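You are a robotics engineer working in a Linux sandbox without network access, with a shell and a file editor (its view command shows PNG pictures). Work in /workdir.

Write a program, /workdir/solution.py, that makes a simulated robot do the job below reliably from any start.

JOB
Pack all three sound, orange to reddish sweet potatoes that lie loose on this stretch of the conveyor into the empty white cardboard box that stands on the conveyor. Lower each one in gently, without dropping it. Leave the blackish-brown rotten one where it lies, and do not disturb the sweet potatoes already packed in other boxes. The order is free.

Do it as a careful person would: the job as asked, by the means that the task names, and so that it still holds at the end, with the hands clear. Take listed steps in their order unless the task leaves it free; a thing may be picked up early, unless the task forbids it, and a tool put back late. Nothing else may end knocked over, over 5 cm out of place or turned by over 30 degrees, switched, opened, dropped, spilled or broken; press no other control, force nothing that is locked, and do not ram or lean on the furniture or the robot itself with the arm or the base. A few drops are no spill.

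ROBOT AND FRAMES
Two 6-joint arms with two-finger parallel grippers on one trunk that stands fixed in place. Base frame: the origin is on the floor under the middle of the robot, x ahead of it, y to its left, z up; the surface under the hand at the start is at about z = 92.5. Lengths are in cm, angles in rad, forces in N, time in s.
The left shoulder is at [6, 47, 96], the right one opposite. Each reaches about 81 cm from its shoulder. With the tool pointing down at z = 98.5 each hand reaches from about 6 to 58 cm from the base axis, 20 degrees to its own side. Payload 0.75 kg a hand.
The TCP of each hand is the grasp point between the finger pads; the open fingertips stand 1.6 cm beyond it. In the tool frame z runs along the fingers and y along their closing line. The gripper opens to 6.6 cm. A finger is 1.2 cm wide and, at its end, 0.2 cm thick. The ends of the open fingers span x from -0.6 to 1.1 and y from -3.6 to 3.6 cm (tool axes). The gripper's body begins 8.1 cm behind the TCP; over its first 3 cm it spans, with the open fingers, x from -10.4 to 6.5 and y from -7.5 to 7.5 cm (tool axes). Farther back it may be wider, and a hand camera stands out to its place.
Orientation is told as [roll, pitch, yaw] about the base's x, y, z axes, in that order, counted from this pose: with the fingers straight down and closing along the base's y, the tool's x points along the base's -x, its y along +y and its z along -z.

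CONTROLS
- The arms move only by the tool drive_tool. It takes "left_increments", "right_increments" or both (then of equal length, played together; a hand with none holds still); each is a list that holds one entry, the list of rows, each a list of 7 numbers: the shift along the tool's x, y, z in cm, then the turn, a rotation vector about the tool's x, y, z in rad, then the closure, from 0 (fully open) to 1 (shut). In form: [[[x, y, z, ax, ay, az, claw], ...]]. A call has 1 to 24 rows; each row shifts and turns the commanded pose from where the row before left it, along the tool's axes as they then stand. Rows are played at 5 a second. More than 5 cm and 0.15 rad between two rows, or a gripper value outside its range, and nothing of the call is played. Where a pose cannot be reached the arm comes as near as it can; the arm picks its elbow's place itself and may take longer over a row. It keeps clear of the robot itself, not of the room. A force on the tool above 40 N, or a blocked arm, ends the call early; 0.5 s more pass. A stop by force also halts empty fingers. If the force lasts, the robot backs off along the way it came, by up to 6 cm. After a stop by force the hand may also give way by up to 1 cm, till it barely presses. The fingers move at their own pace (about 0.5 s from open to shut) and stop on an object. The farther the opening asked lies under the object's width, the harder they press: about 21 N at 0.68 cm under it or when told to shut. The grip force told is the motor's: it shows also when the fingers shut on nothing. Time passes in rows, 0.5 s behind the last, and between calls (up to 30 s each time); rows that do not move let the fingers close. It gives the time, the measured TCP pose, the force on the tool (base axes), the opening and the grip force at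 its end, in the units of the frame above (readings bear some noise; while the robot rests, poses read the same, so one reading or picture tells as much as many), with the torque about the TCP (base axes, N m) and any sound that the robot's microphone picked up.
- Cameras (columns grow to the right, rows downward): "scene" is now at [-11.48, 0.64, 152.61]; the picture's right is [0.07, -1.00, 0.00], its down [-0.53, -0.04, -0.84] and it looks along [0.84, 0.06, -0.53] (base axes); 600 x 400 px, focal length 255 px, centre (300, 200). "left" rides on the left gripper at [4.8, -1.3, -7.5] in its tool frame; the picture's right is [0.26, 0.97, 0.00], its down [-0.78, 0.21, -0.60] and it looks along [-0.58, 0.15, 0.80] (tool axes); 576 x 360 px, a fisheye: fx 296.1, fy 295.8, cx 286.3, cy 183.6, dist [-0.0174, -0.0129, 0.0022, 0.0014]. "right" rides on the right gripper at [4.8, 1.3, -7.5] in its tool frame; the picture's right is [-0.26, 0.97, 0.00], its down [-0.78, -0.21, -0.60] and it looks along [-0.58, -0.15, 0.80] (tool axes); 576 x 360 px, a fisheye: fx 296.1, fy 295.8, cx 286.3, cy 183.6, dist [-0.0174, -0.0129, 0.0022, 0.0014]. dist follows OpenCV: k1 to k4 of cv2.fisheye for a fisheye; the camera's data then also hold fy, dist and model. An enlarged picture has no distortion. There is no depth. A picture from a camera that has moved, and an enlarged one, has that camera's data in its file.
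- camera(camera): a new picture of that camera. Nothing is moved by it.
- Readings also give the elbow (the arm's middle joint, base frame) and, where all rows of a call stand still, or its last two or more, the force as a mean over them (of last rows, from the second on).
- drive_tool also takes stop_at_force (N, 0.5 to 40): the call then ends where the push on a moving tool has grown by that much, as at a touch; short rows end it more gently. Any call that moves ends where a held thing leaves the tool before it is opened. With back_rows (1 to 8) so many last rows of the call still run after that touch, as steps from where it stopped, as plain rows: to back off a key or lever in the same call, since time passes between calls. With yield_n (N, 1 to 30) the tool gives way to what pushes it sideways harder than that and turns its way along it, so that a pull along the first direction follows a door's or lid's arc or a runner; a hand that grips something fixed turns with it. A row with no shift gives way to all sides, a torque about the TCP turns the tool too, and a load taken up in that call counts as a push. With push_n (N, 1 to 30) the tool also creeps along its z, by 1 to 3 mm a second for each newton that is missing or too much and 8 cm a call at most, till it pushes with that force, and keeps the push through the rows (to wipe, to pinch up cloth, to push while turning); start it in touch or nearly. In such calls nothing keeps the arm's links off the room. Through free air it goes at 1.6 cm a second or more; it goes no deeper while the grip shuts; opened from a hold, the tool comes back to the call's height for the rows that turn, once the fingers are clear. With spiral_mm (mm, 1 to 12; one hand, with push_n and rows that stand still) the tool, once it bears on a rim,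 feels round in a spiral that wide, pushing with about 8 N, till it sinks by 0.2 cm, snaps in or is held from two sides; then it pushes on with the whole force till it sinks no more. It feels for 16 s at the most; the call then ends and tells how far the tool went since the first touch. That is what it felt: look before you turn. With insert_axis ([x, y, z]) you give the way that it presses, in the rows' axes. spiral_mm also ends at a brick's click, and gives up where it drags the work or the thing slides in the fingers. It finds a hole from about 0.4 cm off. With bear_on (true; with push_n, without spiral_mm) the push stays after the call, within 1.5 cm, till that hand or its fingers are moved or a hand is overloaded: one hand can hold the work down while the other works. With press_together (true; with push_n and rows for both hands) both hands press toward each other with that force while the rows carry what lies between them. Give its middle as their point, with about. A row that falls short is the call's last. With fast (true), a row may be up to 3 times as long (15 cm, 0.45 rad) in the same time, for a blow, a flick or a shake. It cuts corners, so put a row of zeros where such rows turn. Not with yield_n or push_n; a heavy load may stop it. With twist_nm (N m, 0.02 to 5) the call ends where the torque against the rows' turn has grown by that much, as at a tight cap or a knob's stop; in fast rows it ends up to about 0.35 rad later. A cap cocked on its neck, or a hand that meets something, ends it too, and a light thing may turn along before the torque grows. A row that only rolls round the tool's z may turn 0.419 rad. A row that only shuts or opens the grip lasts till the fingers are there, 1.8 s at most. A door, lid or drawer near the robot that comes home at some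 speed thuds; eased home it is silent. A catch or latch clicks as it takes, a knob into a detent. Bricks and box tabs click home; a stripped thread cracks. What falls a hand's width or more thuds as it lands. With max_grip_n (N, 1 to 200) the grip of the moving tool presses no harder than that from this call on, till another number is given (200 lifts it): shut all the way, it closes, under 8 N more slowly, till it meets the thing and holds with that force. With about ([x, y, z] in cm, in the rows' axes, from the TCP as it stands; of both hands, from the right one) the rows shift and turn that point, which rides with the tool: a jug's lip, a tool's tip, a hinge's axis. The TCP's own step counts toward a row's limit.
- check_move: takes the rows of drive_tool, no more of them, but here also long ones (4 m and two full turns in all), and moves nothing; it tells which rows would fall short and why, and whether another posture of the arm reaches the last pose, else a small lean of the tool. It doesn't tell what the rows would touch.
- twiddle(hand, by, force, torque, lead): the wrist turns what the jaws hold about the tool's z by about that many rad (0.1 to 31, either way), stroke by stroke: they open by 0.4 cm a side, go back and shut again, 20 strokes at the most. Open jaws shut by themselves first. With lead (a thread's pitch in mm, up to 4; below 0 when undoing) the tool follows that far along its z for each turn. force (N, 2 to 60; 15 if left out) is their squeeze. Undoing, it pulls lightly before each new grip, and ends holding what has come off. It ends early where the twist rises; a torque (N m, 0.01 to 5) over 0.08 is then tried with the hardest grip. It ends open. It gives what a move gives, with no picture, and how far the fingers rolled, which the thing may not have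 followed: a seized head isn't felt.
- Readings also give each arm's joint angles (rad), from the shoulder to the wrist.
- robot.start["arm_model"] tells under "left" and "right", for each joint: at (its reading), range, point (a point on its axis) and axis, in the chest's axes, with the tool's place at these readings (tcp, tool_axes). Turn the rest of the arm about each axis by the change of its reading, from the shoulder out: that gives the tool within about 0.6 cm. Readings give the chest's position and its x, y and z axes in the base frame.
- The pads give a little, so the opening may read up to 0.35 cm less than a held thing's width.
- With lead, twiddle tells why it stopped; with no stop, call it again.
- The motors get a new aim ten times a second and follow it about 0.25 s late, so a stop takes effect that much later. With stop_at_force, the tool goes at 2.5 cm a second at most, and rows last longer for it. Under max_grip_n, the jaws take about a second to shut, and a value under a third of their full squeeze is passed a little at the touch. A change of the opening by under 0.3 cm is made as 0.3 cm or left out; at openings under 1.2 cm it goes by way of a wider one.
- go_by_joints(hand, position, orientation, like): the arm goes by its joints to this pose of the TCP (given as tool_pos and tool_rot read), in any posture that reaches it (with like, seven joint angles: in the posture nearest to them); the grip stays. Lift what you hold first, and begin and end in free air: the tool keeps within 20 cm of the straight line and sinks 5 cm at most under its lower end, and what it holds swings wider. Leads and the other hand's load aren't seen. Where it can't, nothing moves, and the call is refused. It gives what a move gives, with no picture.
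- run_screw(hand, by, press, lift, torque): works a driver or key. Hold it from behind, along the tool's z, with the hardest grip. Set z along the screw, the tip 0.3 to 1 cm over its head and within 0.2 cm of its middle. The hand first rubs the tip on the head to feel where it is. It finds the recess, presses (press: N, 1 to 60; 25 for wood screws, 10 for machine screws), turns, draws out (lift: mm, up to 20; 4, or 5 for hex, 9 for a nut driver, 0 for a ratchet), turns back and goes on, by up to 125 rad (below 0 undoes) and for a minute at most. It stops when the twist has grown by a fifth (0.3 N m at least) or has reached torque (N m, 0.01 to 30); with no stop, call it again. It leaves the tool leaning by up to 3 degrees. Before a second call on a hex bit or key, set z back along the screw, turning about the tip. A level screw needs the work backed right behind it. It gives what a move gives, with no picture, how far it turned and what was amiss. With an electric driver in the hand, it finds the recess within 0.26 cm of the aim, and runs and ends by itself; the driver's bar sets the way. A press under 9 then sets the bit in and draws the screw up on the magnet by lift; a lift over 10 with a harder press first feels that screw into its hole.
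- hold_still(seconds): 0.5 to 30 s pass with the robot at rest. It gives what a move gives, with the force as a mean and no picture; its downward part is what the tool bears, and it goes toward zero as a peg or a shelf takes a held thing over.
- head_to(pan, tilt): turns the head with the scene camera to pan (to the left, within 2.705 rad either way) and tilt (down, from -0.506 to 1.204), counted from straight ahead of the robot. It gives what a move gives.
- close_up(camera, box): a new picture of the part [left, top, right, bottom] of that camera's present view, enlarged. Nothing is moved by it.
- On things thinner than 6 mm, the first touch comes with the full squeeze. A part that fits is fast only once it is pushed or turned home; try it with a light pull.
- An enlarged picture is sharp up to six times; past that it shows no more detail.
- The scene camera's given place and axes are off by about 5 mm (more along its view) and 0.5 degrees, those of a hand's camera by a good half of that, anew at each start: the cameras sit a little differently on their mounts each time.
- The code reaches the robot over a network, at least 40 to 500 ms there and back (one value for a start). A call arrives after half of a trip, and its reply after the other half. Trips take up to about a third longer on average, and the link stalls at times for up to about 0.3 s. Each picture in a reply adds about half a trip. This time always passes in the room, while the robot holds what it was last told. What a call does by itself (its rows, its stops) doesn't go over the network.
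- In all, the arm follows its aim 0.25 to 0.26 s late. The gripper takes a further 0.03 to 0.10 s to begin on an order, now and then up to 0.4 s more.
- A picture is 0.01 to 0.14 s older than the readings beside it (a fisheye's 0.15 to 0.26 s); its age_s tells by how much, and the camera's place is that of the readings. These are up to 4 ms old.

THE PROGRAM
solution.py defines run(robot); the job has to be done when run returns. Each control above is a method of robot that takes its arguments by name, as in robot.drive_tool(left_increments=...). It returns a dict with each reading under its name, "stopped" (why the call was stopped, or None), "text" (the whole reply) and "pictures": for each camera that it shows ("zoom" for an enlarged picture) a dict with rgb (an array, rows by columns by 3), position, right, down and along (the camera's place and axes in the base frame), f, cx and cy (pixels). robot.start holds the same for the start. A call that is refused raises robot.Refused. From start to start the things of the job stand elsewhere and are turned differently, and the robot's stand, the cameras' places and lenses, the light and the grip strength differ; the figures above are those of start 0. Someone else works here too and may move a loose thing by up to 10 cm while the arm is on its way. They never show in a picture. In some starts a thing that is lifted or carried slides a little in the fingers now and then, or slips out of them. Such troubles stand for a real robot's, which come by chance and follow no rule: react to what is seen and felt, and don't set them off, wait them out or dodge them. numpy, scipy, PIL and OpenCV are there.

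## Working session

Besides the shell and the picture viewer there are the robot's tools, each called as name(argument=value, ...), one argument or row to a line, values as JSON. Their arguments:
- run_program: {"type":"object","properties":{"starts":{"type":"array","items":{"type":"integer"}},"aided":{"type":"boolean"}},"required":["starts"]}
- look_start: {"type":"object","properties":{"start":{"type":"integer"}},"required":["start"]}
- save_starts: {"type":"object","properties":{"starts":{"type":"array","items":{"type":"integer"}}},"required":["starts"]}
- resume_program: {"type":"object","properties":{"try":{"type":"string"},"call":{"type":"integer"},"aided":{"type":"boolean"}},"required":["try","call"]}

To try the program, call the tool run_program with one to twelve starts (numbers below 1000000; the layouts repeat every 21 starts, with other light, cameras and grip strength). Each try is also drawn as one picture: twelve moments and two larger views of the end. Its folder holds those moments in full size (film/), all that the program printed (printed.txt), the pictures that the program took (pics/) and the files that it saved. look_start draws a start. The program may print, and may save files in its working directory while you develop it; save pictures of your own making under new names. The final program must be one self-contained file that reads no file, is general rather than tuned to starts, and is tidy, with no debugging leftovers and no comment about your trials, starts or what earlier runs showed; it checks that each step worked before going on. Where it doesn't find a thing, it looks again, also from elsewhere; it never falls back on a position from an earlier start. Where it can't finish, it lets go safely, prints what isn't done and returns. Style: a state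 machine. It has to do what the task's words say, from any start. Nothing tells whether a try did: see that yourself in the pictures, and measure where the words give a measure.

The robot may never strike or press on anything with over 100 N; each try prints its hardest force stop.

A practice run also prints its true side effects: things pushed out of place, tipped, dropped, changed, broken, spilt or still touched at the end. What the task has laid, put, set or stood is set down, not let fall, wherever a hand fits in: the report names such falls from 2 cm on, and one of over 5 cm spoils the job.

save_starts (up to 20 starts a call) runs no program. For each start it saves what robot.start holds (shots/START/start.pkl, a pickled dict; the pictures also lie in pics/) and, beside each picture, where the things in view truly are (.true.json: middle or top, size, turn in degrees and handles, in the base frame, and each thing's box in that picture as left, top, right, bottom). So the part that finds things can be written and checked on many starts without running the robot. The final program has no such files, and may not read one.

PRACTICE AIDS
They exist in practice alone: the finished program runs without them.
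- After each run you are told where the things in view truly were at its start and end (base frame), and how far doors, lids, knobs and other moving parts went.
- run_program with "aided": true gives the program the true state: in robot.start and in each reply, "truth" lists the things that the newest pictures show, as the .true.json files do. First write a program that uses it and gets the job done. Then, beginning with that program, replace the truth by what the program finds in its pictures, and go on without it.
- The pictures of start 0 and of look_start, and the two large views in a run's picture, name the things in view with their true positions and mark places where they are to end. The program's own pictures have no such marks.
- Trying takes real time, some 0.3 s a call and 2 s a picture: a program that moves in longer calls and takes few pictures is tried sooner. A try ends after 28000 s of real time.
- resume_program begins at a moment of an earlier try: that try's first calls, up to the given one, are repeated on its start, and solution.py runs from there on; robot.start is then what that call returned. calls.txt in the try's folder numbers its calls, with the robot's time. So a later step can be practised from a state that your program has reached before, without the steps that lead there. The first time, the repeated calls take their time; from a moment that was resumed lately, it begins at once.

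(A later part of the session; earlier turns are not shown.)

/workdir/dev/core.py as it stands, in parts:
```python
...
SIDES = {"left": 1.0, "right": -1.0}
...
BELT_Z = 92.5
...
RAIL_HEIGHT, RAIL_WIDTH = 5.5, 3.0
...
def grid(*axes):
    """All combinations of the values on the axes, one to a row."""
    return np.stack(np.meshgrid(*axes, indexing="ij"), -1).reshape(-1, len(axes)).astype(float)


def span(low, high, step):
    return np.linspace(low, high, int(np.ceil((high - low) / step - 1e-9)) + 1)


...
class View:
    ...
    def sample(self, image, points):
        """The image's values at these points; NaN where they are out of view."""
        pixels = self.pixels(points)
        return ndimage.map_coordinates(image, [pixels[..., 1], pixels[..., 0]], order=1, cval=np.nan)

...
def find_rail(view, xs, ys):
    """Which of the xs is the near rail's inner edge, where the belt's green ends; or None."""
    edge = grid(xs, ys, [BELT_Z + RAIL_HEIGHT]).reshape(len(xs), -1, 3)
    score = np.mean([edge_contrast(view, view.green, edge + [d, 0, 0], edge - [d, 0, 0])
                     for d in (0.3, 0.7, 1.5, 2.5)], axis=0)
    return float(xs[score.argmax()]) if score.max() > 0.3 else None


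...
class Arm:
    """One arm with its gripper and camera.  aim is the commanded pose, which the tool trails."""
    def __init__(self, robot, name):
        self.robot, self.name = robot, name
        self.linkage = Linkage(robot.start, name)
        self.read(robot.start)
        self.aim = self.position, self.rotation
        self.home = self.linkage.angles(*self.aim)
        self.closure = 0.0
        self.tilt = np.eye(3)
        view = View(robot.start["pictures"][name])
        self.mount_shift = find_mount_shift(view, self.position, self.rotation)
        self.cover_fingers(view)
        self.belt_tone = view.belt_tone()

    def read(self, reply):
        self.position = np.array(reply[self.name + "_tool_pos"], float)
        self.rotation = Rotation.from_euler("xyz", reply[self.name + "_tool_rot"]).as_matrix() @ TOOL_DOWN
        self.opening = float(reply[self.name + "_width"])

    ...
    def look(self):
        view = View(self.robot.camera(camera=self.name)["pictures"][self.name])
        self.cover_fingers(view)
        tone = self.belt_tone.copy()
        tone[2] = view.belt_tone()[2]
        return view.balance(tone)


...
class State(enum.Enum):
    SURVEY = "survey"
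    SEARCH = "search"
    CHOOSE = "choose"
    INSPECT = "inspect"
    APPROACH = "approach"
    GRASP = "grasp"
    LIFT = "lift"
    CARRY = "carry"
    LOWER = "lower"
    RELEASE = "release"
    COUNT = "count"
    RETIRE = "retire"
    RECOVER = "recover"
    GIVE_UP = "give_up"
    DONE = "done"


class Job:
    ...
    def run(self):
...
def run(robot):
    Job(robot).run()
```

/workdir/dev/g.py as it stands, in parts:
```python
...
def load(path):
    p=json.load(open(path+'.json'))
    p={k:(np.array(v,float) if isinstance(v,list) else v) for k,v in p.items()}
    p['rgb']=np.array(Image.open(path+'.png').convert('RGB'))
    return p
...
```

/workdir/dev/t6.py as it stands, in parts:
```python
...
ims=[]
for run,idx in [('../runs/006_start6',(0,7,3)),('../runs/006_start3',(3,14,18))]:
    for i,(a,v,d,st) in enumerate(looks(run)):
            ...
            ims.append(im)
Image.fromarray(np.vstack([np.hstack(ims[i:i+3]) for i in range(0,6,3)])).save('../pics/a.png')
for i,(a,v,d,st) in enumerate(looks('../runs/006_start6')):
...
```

```bash
cd /workdir/runs; grep -c TROUBLE 008_*/trace.txt; grep -A14 'l 22r' 008_start0/trace.txt | head -1 >/dev/null; awk '/^INSPECT/{n++} n>=4' 008_start0/trace.txt | grep -v camera | cut -c1-200 | head -42; echo; awk '/^INSPECT/{n++} n>=3' 008_start2/trace.txt | grep -v 'camera scene' | cut -c1-200 | head -50
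```

```text
008_start0/trace.txt:0
008_start1/trace.txt:0
008_start14/trace.txt:0
008_start2/trace.txt:0
008_start5/trace.txt:0
008_start9/trace.txt:0
INSPECT
  #69 t114.6 l 21r p[53.9, 27.68, 108.28] e[-0.02  0.16 -0.23] q[ -22.2   45.5   23.1    0.2  105.6 -156.7] dq[0.1 0.1 0.2 0.2 0.2 0.5] F[-21.9, 10.0, -11.6] w6.59 g0.0 
  sight True [53.22 29.61 94.44] y131 7.9x4.4 s0.45 tilt [0. 0. 0.] rail 33.0
  plan [53.05 29.8  95.54] z[ 0.  0. -1.] y[-0.75 -0.66  0.  ] o6.6 d1.6 s1.1 c0.3
APPROACH
  #72 t117.7 l 4r p[54.28, 28.32, 103.73] e[ 0.07 -0.15  0.19] q[ -21.    47.2   29.9   -0.   102.9 -152.2] dq[-0.3  0.1 -0.6  0.3  0.1 -0.2] F[0.0, 0.1, 4.6] w6.59 g0.0 
  sight True [53.13 29.38 94.35] y131 7.8x4.5 s0.46 tilt [-0.76  0.36 -0.01] rail 33.0
  plan [52.97 29.57 95.55] z[ 0.  0. -1.] y[-0.76 -0.65  0.  ] o6.6 d1.5 s1.1 c0.3
  #74 t119.7 l 1r p[54.11, 28.41, 101.22] e[ 0.2  -0.14 -1.14] q[ -21.3   45.6   34.9    0.5   99.8 -151.8] dq[-0.   1.9 -1.  -0.2  0.6 -0.1] F[23.9, -8.8, 9.0] w6.59 g0.2 
  #75 t120.9 l 2r p[53.57, 28.88, 99.11] e[ 0.2  -0.13 -1.78] q[ -21.2   41.4   45.     1.    92.1 -151.7] dq[-0.1  2.4 -0.7  0.   0.5  0.1] F[27.6, -10.9, 5.9] w6.59 g0.1 
  sight True [53.04 29.39 94.38] y131 7.8x4.5 s0.46 tilt [-0.83  0.67  0.12] rail 33.0
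  #77 t123.0 l 3r p[53.53, 28.93, 99.1] e[ 0.16 -0.08 -1.79] q[ -21.2   41.4   45.     1.    92.1 -151.7] dq[-0.1  2.2 -0.4  0.1  0.3  0.1] F[24.5, -9.6, 5.3] w6.59 g0.1 
  #78 t124.0 l 1r p[53.33, 29.03, 98.56] e[ 0.18 -0.13 -1.78] q[ -21.1   39.8   48.7    0.9   89.  -151.8] dq[-0.1  2.2 -0.4  0.2  0.1  0.1] F[26.0, -11.0, 5.3] w6.59 g0.1 
  #79 t125.2 l 2r p[52.95, 29.3, 97.13] e[ 0.04 -0.16 -1.7 ] q[ -20.8   39.1   52.7    0.8   85.8 -151.7] dq[-0.3  1.9  0.2  0.3 -0.2  0.1] F[25.1, -10.9, 4.4] w6.59 g0.0 
  #80 t126.7 l 3r p[52.89, 29.65, 95.95] e[ 0.05 -0.09 -1.3 ] q[ -20.5   39.1   55.7    0.7   83.1 -151.5] dq[-0.2  1.8 -0.5  0.3  0.4 -0.1] F[21.1, -8.2, 3.5] w6.59 g0.1 
GRASP
  #81 t128.9 l 4r p[52.88, 29.68, 95.95] e[ 0.04 -0.06 -1.3 ] q[ -20.5   39.1   55.7    0.7   83.1 -151.5] dq[-0.1  1.7 -0.4  0.1  0.3 -0.1] F[10.5, -4.6, -0.7] w4.9 g0.1 
  #82 t130.6 l 4r p[53.02, 29.67, 95.08] e[ 0.18  0.03 -0.67] q[ -20.6   39.6   57.8    0.7   80.5 -151.7] dq[ 0.   1.3 -0.9  0.2  0.5  0. ] F[14.9, -5.2, 4.5] w4.9 g0.1 
  #83 t133.1 l 7r p[53.04, 29.67, 95.04] e[ 0.2   0.03 -0.71] q[ -20.6   39.6   57.8    0.7   80.5 -151.7] dq[ 0.   1.2 -0.7  0.2  0.3  0. ] F[19.1, -6.2, 7.8] w4.28 g20.9 
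LIFT
  #84 t135.5 l 8r p[52.75, 29.66, 102.17] e[ 0.22  0.01 -1.57] q[ -20.7   38.9   43.7    0.7   95.3 -151.6] dq[ 0.   1.8  0.1  0.1 -0.   0. ] F[-10.6, 4.6, -10.2] w4.28 g20.9 
CARRY
  #86 t140.4 l 14r p[52.7, 20.48, 114.63] e[ 0.01 12.68 -0.51] q[-40.   42.2  24.7   0.   73.1   5. ] dq[ 10.2  -8.6  10.1   0.7  12.1 -83. ] F[-21.6, 13.9, -16.9] w4.28 g21.1 
  #87 t144.1 l 14r p[52.69, 7.91, 114.61] e[-0.    0.11 -0.53] q[-40.   42.2  24.7   0.   73.1   5. ] dq[-0.1  0.4 -0.2  0.5  0.9 -0.3] F[-20.5, 18.5, -15.2] w4.28 g20.5 
  place [54.94  5.91 96.38] z[ 0.3  -0.25 -0.92] c1.1
LOWER
  #89 t148.0 l 12r p[54.97, 5.92, 97.1] e[ 0.04  0.   -0.04] q[-40.   58.6  24.7   0.   73.1   5. ] dq[-0.1 -0.1  0.3  0.3 -0.3 -0. ] F[-26.3, 20.9, -5.9] w4.28 g20.6 
  #90 t149.0 l 1r p[55.11, 5.84, 96.86] e[ 0.18 -0.08  0.02] q[-40.   58.5  25.5   0.   72.4   5. ] dq[-0.   0.2 -0.3  0.3 -0.3 -0. ] F[13.6, -12.5, 10.6] w4.28 g19.7 
  #91 t150.1 l 1r p[55.19, 5.78, 96.69] e[ 0.26 -0.14  0.15] q[-40.   58.3  26.3   0.   71.7   5. ] dq[-0.   0.4 -0.8  0.3 -0.2 -0. ] F[20.0, -16.8, 12.9] w4.25 g19.9 
  #92 t151.1 l 1r p[55.21, 5.77, 96.35] e[ 0.28 -0.15  0.11] q[-40.   58.2  27.1   0.   71.    5. ] dq[-0.   0.4 -0.9  0.3 -0.2 -0. ] F[23.3, -19.3, 15.5] w4.25 g19.2 
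  #93 t152.2 l 1r p[55.19, 5.74, 96.3] e[ 0.26 -0.18  0.36] q[-40.   58.1  27.9   0.   70.4   5. ] dq[-0.   0.1 -0.7  0.2 -0.4 -0. ] F[23.3, -20.7, 15.9] w4.18 g18.2 
  #94 t153.2 l 1r p[55.16, 5.7, 96.28] e[ 0.23 -0.22  0.64] q[-40.   58.1  28.6   0.   69.7   5. ] dq[-0.1 -0.  -0.9  0.2 -0.2 -0.1] F[22.1, -19.6, 17.7] w4.18 g17.7 
RELEASE
  #96 t156.5 l 5r p[55.18, 5.71, 96.31] e[ 0.25 -0.21  0.67] q[-40.   58.1  28.6   0.   69.7   5. ] dq[-0.1  0.  -1.   0.4 -0.1 -0. ] F[-1.5, 1.1, -0.2] w5.69 g0.0 
  #97 t159.3 l 10r p[53.23, 7.39, 112.79] e[ 0.54 -0.41 -2.35] q[-40.   42.2  24.7   0.   73.1   5. ] dq[-0.1  2.1  0.1  0.5 -0.  -0.1] F[26.4, -21.5, 15.8] w5.69 g0.0 
COUNT
  #98 t161.0 l 3r p[53.19, 7.4, 112.84] e[ 0.5 -0.4 -2.3] q[-40.   42.2  24.7   0.   73.1   5. ] dq[-0.1  2.1  0.1  0.5  0.  -0.2] F[8.3, -5.0, -1.0] w6.59 g0.1 
  #99 t163.6 l 9r p[41.83, 17.69, 118.61] e[ 0.6  -0.61 -1.36] q[-38.4  27.5  30.4  -1.9 104.9  50.9] dq[-0.3  2.  -0.4  0.4 -0.1 -0.1] F[19.6, -17.6, 18.2] w6.59 g0.1 
  packed 
    [46.41 -6.09 95.4 ] y45 13.3x3.7 s-0.04 
    [45.11  7.93 95.4 ] y135 7.7x4.3 s0.06 
    [55.71  6.51 95.4 ] y140 8.2x4.4 s0.20

INSPECT
  #74 t99.9 l 15r p[38.51, 39.68, 110.34] e[-0.15  0.24  0.08] q[-12.4   9.8  72.4  -1.1 101.9  75.4] dq[ 0.2 -0.2  0.1  0.2  0.4 -0.3] F[-11.6, 4.2, -7.0] w6.61 g0.1 
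  #76 camera left
  sight True [36.8 34.9 94. ] y73 7.6x4.4 s0.23 tilt [0. 0. 0.] rail 33.9
  plan [37.3  35.11 95.32] z[-0.38 -0.31 -0.87] y[ 0.91 -0.29 -0.3 ] o5.3 d0.3 s0.1 c11.2
APPROACH
  #77 t103.1 l 7r p[40.84, 39.26, 101.99] e[0.23 0.09 0.38] q[ -2.3  24.3  74.9 -19.3 102.8 100.9] dq[-0.1 -0.4 -0.6  0.5 -0.2 -0.3] F[-0.9, -0.8, 2.3] w6.61 g0.1 
  #78 camera left
  sight False [35.99 34.97 94.33] y54 6.7x5.3 s0.43* tilt [0. 0. 0.] rail 33.9
  #79 t105.2 l 7r p[43.58, 41.58, 108.66] e[-0.07 -0.05  0.07] q[  1.   30.3  52.8 -20.2 119.2  98.3] dq[-0.2 -0.3  0.2  0.3 -0.2  0.1] F[-18.3, -1.0, -9.7] w6.61 g0.0 
  plan [36.36 34.8  95.49] z[-0.46  0.02 -0.89] y[ 0.48 -0.83 -0.27] o6.6 d0.4 s0.0 c15.5
INSPECT
  #80 t109.0 l 9r p[43.64, 36.95, 106.44] e[-0.04  0.14  0.15] q[-12.4  32.5  51.7  -6.  117.2 133. ] dq[ 0.2 -0.1 -0.2 -0.   0.3 -0.3] F[-15.9, 4.6, -6.3] w6.61 g0.0 
  #82 camera left
  sight True [36.14 34.75 94.5 ] y54 7.4x5.5 s0.46* tilt [0. 0. 0.] rail 33.9
  plan [36.42 34.58 95.48] z[-0.46  0.02 -0.89] y[ 0.48 -0.83 -0.27] o6.6 d0.6 s0.0 c13.7
INSPECT
  #83 t111.7 l 3r p[43.88, 36.78, 106.53] e[0.05 0.21 0.07] q[-12.7  33.1  50.6  -6.1 117.8 132.7] dq[ 0.2 -0.3  0.2  0.3 -0.3 -0. ] F[-19.1, 4.5, -8.6] w6.61 g0.1 
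  #85 camera left
  sight True [36.17 34.75 94.5 ] y55 7.5x5.5 s0.47* tilt [0. 0. 0.] rail 33.9
  plan [36.45 34.6  95.48] z[-0.46  0.01 -0.89] y[ 0.5  -0.82 -0.27] o6.6 d0.6 s0.0 c14.0
APPROACH
  #86 t114.6 l 4r p[41.76, 35.73, 101.65] e[ 0.32  0.23 -0.26] q[-14.7  32.2  62.2  -6.6 112.5 129.7] dq[ 0.3  0.9 -0.7  0.3  0.3  0.2] F[10.4, -1.7, 5.4] w6.61 g0.1 
  #87 camera left
  sight True [36.08 34.83 94.5 ] y60 7.1x5.4 s0.44* tilt [ 0.03  0.06 -0.03] rail 33.9
  plan [36.59 34.65 95.71] z[-0.52  0.01 -0.85] y[ 0.54 -0.77 -0.34] o6.6 d0.4 s0.1 c16.2
  #88 t116.9 l 2r p[41.22, 35.49, 101.69] e[0.3  0.15 0.34] q[-14.6  33.3  62.5  -7.8 114.  124.8] dq[ 0.1 -0.3 -0.6  0.6 -0.2  0. ] F[1.7, -0.1, 3.7] w6.61 g0.0 
  #89 t118.4 l 4r p[39.37, 35.22, 98.08] e[ 0.29  0.17 -0.51] q[-15.4  31.8  70.8  -8.3 108.8 124.7] dq[ 0.2  1.2 -0.6  0.4  0.3 -0. ] F[13.5, -3.4, 2.6] w6.61 g0.1 
  #90 camera left
  sight True [35.94 34.9  94.5 ] y74 7.0x4.9 s0.42* tilt [ 0.39  0.48 -0.31] rail 33.9
  #91 t119.7 l 3r p[39.33, 35.21, 98.05] e[ 0.25  0.16 -0.54] q[-15.4  31.8  70.8  -8.3 108.8 124.7] dq[ 0.2  1.2 -0.5  0.4  0.2 -0. ] F[13.6, -2.8, 2.6] w6.61 g0.0 
  #92 t120.7 l 2r p[38.56, 35.12, 97.68] e[ 0.37  0.16 -0.88] q[-15.8  28.6  74.9  -8.5 105.3 124.7] dq[ 0.2  1.9 -0.8  0.4  0.3 -0. ] F[18.2, -4.7, 1.0] w6.61 g0.0 
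  #93 t121.7 l 2r p[37.37, 34.94, 96.9] e[ 0.3   0.18 -0.84] q[-16.4  26.7  79.1  -8.8 102.3 124.5] dq[ 0.2  1.8 -0.6  0.4  0.2  0.1] F[16.7, -4.6, 0.8] w6.61 g0.1 
  #94 t122.7 l 2r p[36.36, 34.73, 95.78] e[ 0.21  0.18 -0.77] q[-17.   25.9  82.7  -8.9  99.5 124.2] dq[ 0.2  1.7 -0.5  0.3  0.3  0.2] F[16.6, -4.6, -0.5] w6.61 g0.1 
GRASP
  #95 t125.0 l 7r p[36.31, 34.66, 95.77] e[ 0.16  0.11 -0.78] q[-17.   25.9  82.7  -8.9  99.5 124.2] dq[ 0.   1.7 -0.4  0.4  0.2 -0. ] F[12.0, -2.4, 0.6] w4.59 g33.1 
LIFT
  #96 t127.2 l 8r p[40.05, 34.58, 103.54] e[-0.03 -0.05  0.02] q[-15.5  30.6  62.1  -9.  115.5 123.2] dq[-0.3 -0.1 -0.   0.4 -0.  -0. ] F[-16.8, 4.2, -6.6] w4.59 g33.1 
  #97 camera left |swe [39.8, 35.7, 102.1] y60.0 t2
CARRY
  #98 t131.8 l 19r p[52.27, 8.32, 115.79] e[-0.    0.19 -0.26] q[-40.   41.6  23.8   0.   74.6   5. ] dq[-0.   0.2 -0.2  0.5  0.8  0.3] F[-15.3, 13.2, -9.5] w4.59 g32.4 
  place [54.74  6.06 97.46] z[ 0.3  -0.25 -0.92] c0.6
LOWER
  #100 t135.0 l 12r p[54.86, 6.27, 98.35] e[0.14 0.2  0.13] q[-40.   58.   23.8   0.   74.6   5. ] dq[ 0.1 -0.1 -0.1  0.4  0.1  0.4] F[2.3, -1.7, 6.2] w4.59 g32.9 
  #101 t135.8 l 1r p[54.88, 6.24, 98.05] e[0.16 0.17 0.13] q[-40.   57.8  24.7   0.   73.9   5. ] dq[ 0.1  0.3 -0.7  0.3  0.6  0.4] F[4.9, -2.7, 6.0] w4.59 g32.3 
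  #102 t136.5 l 1r p[54.93, 6.12, 97.68] e[0.21 0.05 0.06] q[-40.   57.6  25.6   0.   73.2   5. ] dq[ 0.   0.3 -0.6  0.5  0.1  0.3] F[16.0, -13.4, 11.4] w4.56 g32.4 
  #103 t137.3 l 1r p[54.94, 6.09, 97.67] e[0.22 0.02 0.35] q[-40.   57.5  26.4   0.   72.5   5. ] dq[ 0.  -0.1 -0.2  0.4 -0.3  0.3] F[19.3, -15.7, 15.7] w4.56 g32.0 
  #104 t138.1 l 1r p[54.96, 6.02, 97.64] e[ 0.24 -0.05  0.62] q[-40.   57.4  27.3   0.   71.8   5. ] dq[-0.  -0.2 -0.6  0.4 -0.2  0.2] F[18.9, -15.8, 16.5] w4.56 g32.1 
  #105 camera left |swe [54.3, 6.3, 95.9] y158.0 t24
RELEASE
```

```bash
cd /workdir/dev; cat > show.py <<'EOF'
import sys,pickle,numpy as np,cv2
from PIL import Image
def pic(run,n):
    d=pickle.load(open(f'/workdir/runs/{run}/log_{int(n):03d}.pkl','rb'));p=list(d['reply']['pictures'].values())[0]
    im=cv2.resize(p['rgb'],(576,360)) if p['rgb'].shape[1]!=576 else p['rgb'].copy()
    cv2.putText(im,f'{run[4:]} #{n}',(4,352),0,.5,(255,255,0),1);return im
ims=[];run=None
for a in sys.argv[1:]:
    if 'start' in a: run=a
    else: ims.append(pic(run,a))
while len(ims)%3: ims.append(ims[0]*0)
Image.fromarray(np.vstack([np.hstack(ims[i:i+3]) for i in range(0,len(ims),3)])).save('/workdir/pics/a.png')
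EOF
python show.py 008_start2 76 78 82 87 90 97
```

```text
(no output)
```

View /workdir/pics/a.png

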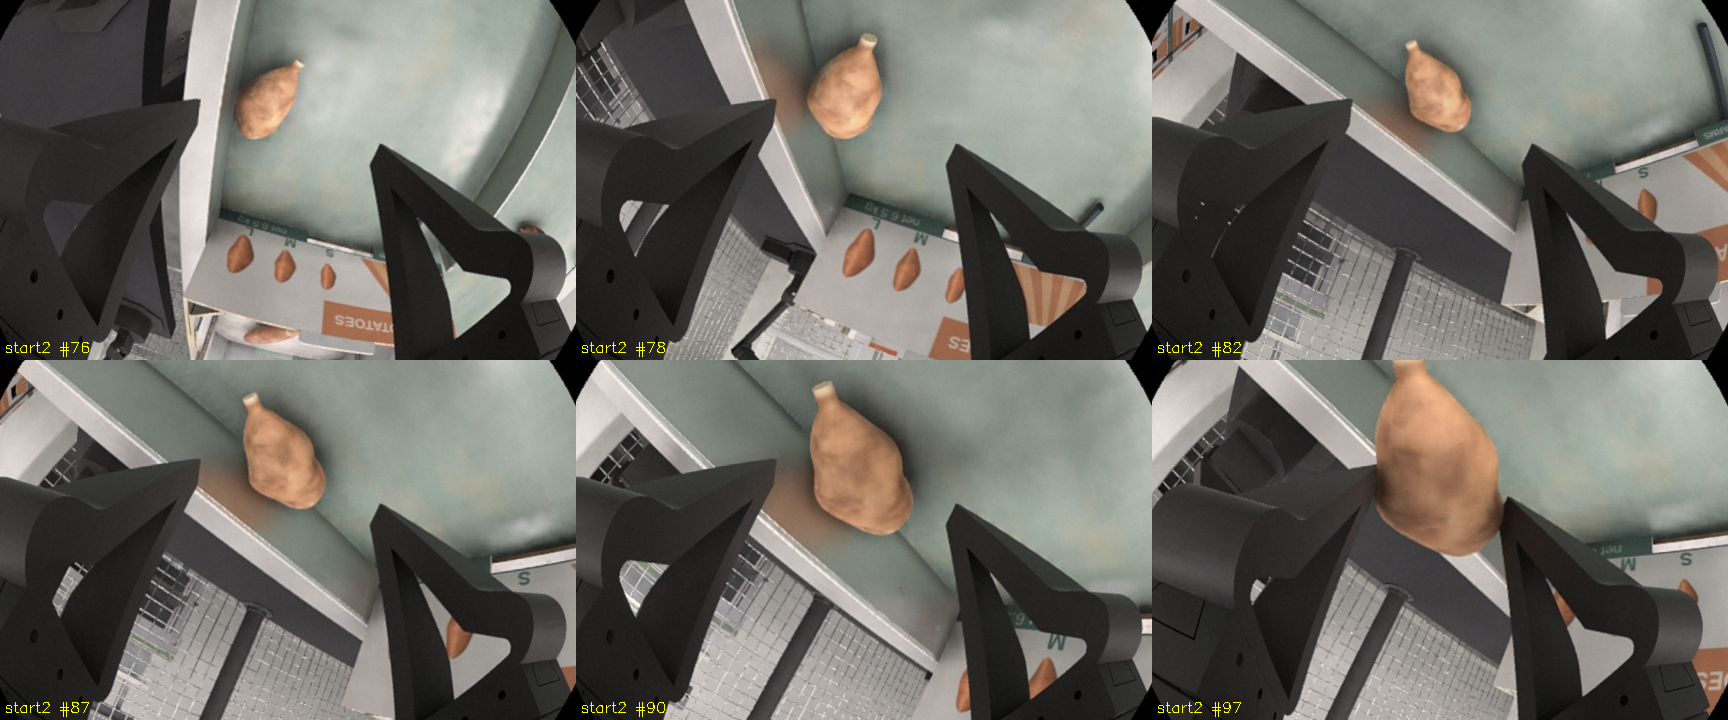

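```bash
cd /workdir/dev; cat > rp.py <<'EOF'
from core import *
import pickle,glob,sys,re
from PIL import Image
np.set_printoptions(precision=2,suppress=True,linewidth=200)
class R_:
    def __init__(s,st): s.start=st
def looks(run,tags=None):
    """hand views of a run with the truth then known"""
    st=pickle.load(open(run+'/log_000.pkl','rb'));rb=R_(st);A={h:Arm(rb,h) for h in SIDES}
    for f in sorted(glob.glob(run+'/log_*.pkl'))[1:]:
        d=pickle.load(open(f,'rb'));h=list(d['reply']['pictures'])[0]
        if h not in A or (tags and d['tag'] not in tags): continue
        a=A[h];a.read(d['last']);rb.camera=lambda camera:d['reply']
        yield int(f[-7:-4]),a,a.look(),d,st
EOF
cat > t7.py <<'EOF'
from rp import *
rows=[]
for run in ['008_start2','008_start9','008_start5','008_start14','008_start0']:
    for n,a,v,d,st in looks('../runs/'+run,('inspect','approach')):
        tb=[t for t in st['truth'] if 'box' in t['name']][0]['centre'];xr=tb[0]-15.2
        if a.position[0]>xr+12: continue
        pts=grid(xr+span(-8,8,.1),a.position[1]+span(-14,14,.1),[BELT_Z+RAIL_HEIGHT]).reshape(161,-1,3)
        rgb=d['reply']['pictures'][a.name]['rgb'].astype(np.float32)
        im=np.nan_to_num(np.stack([v.sample(rgb[...,i],pts) for i in range(3)],-1)).astype(np.uint8)[::-1,::-1].copy()
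        im[80,::6]=(255,0,0);im[110,::6]=(255,0,0)
        f=find_rail(v,xr+span(-4,4,.1),a.position[1]+span(-10,10,.5))
        cv2.putText(im,f'{run[9:]}#{n} {f and round(f-xr,1)}',(2,12),0,.45,(255,0,255),1);rows.append(im)
while len(rows)%6: rows.append(rows[0]*0)
Image.fromarray(np.vstack([np.hstack(rows[i:i+6]) for i in range(0,len(rows),6)])).save('../pics/a.png')
EOF
python t7.py
```

```text
(no output)
```

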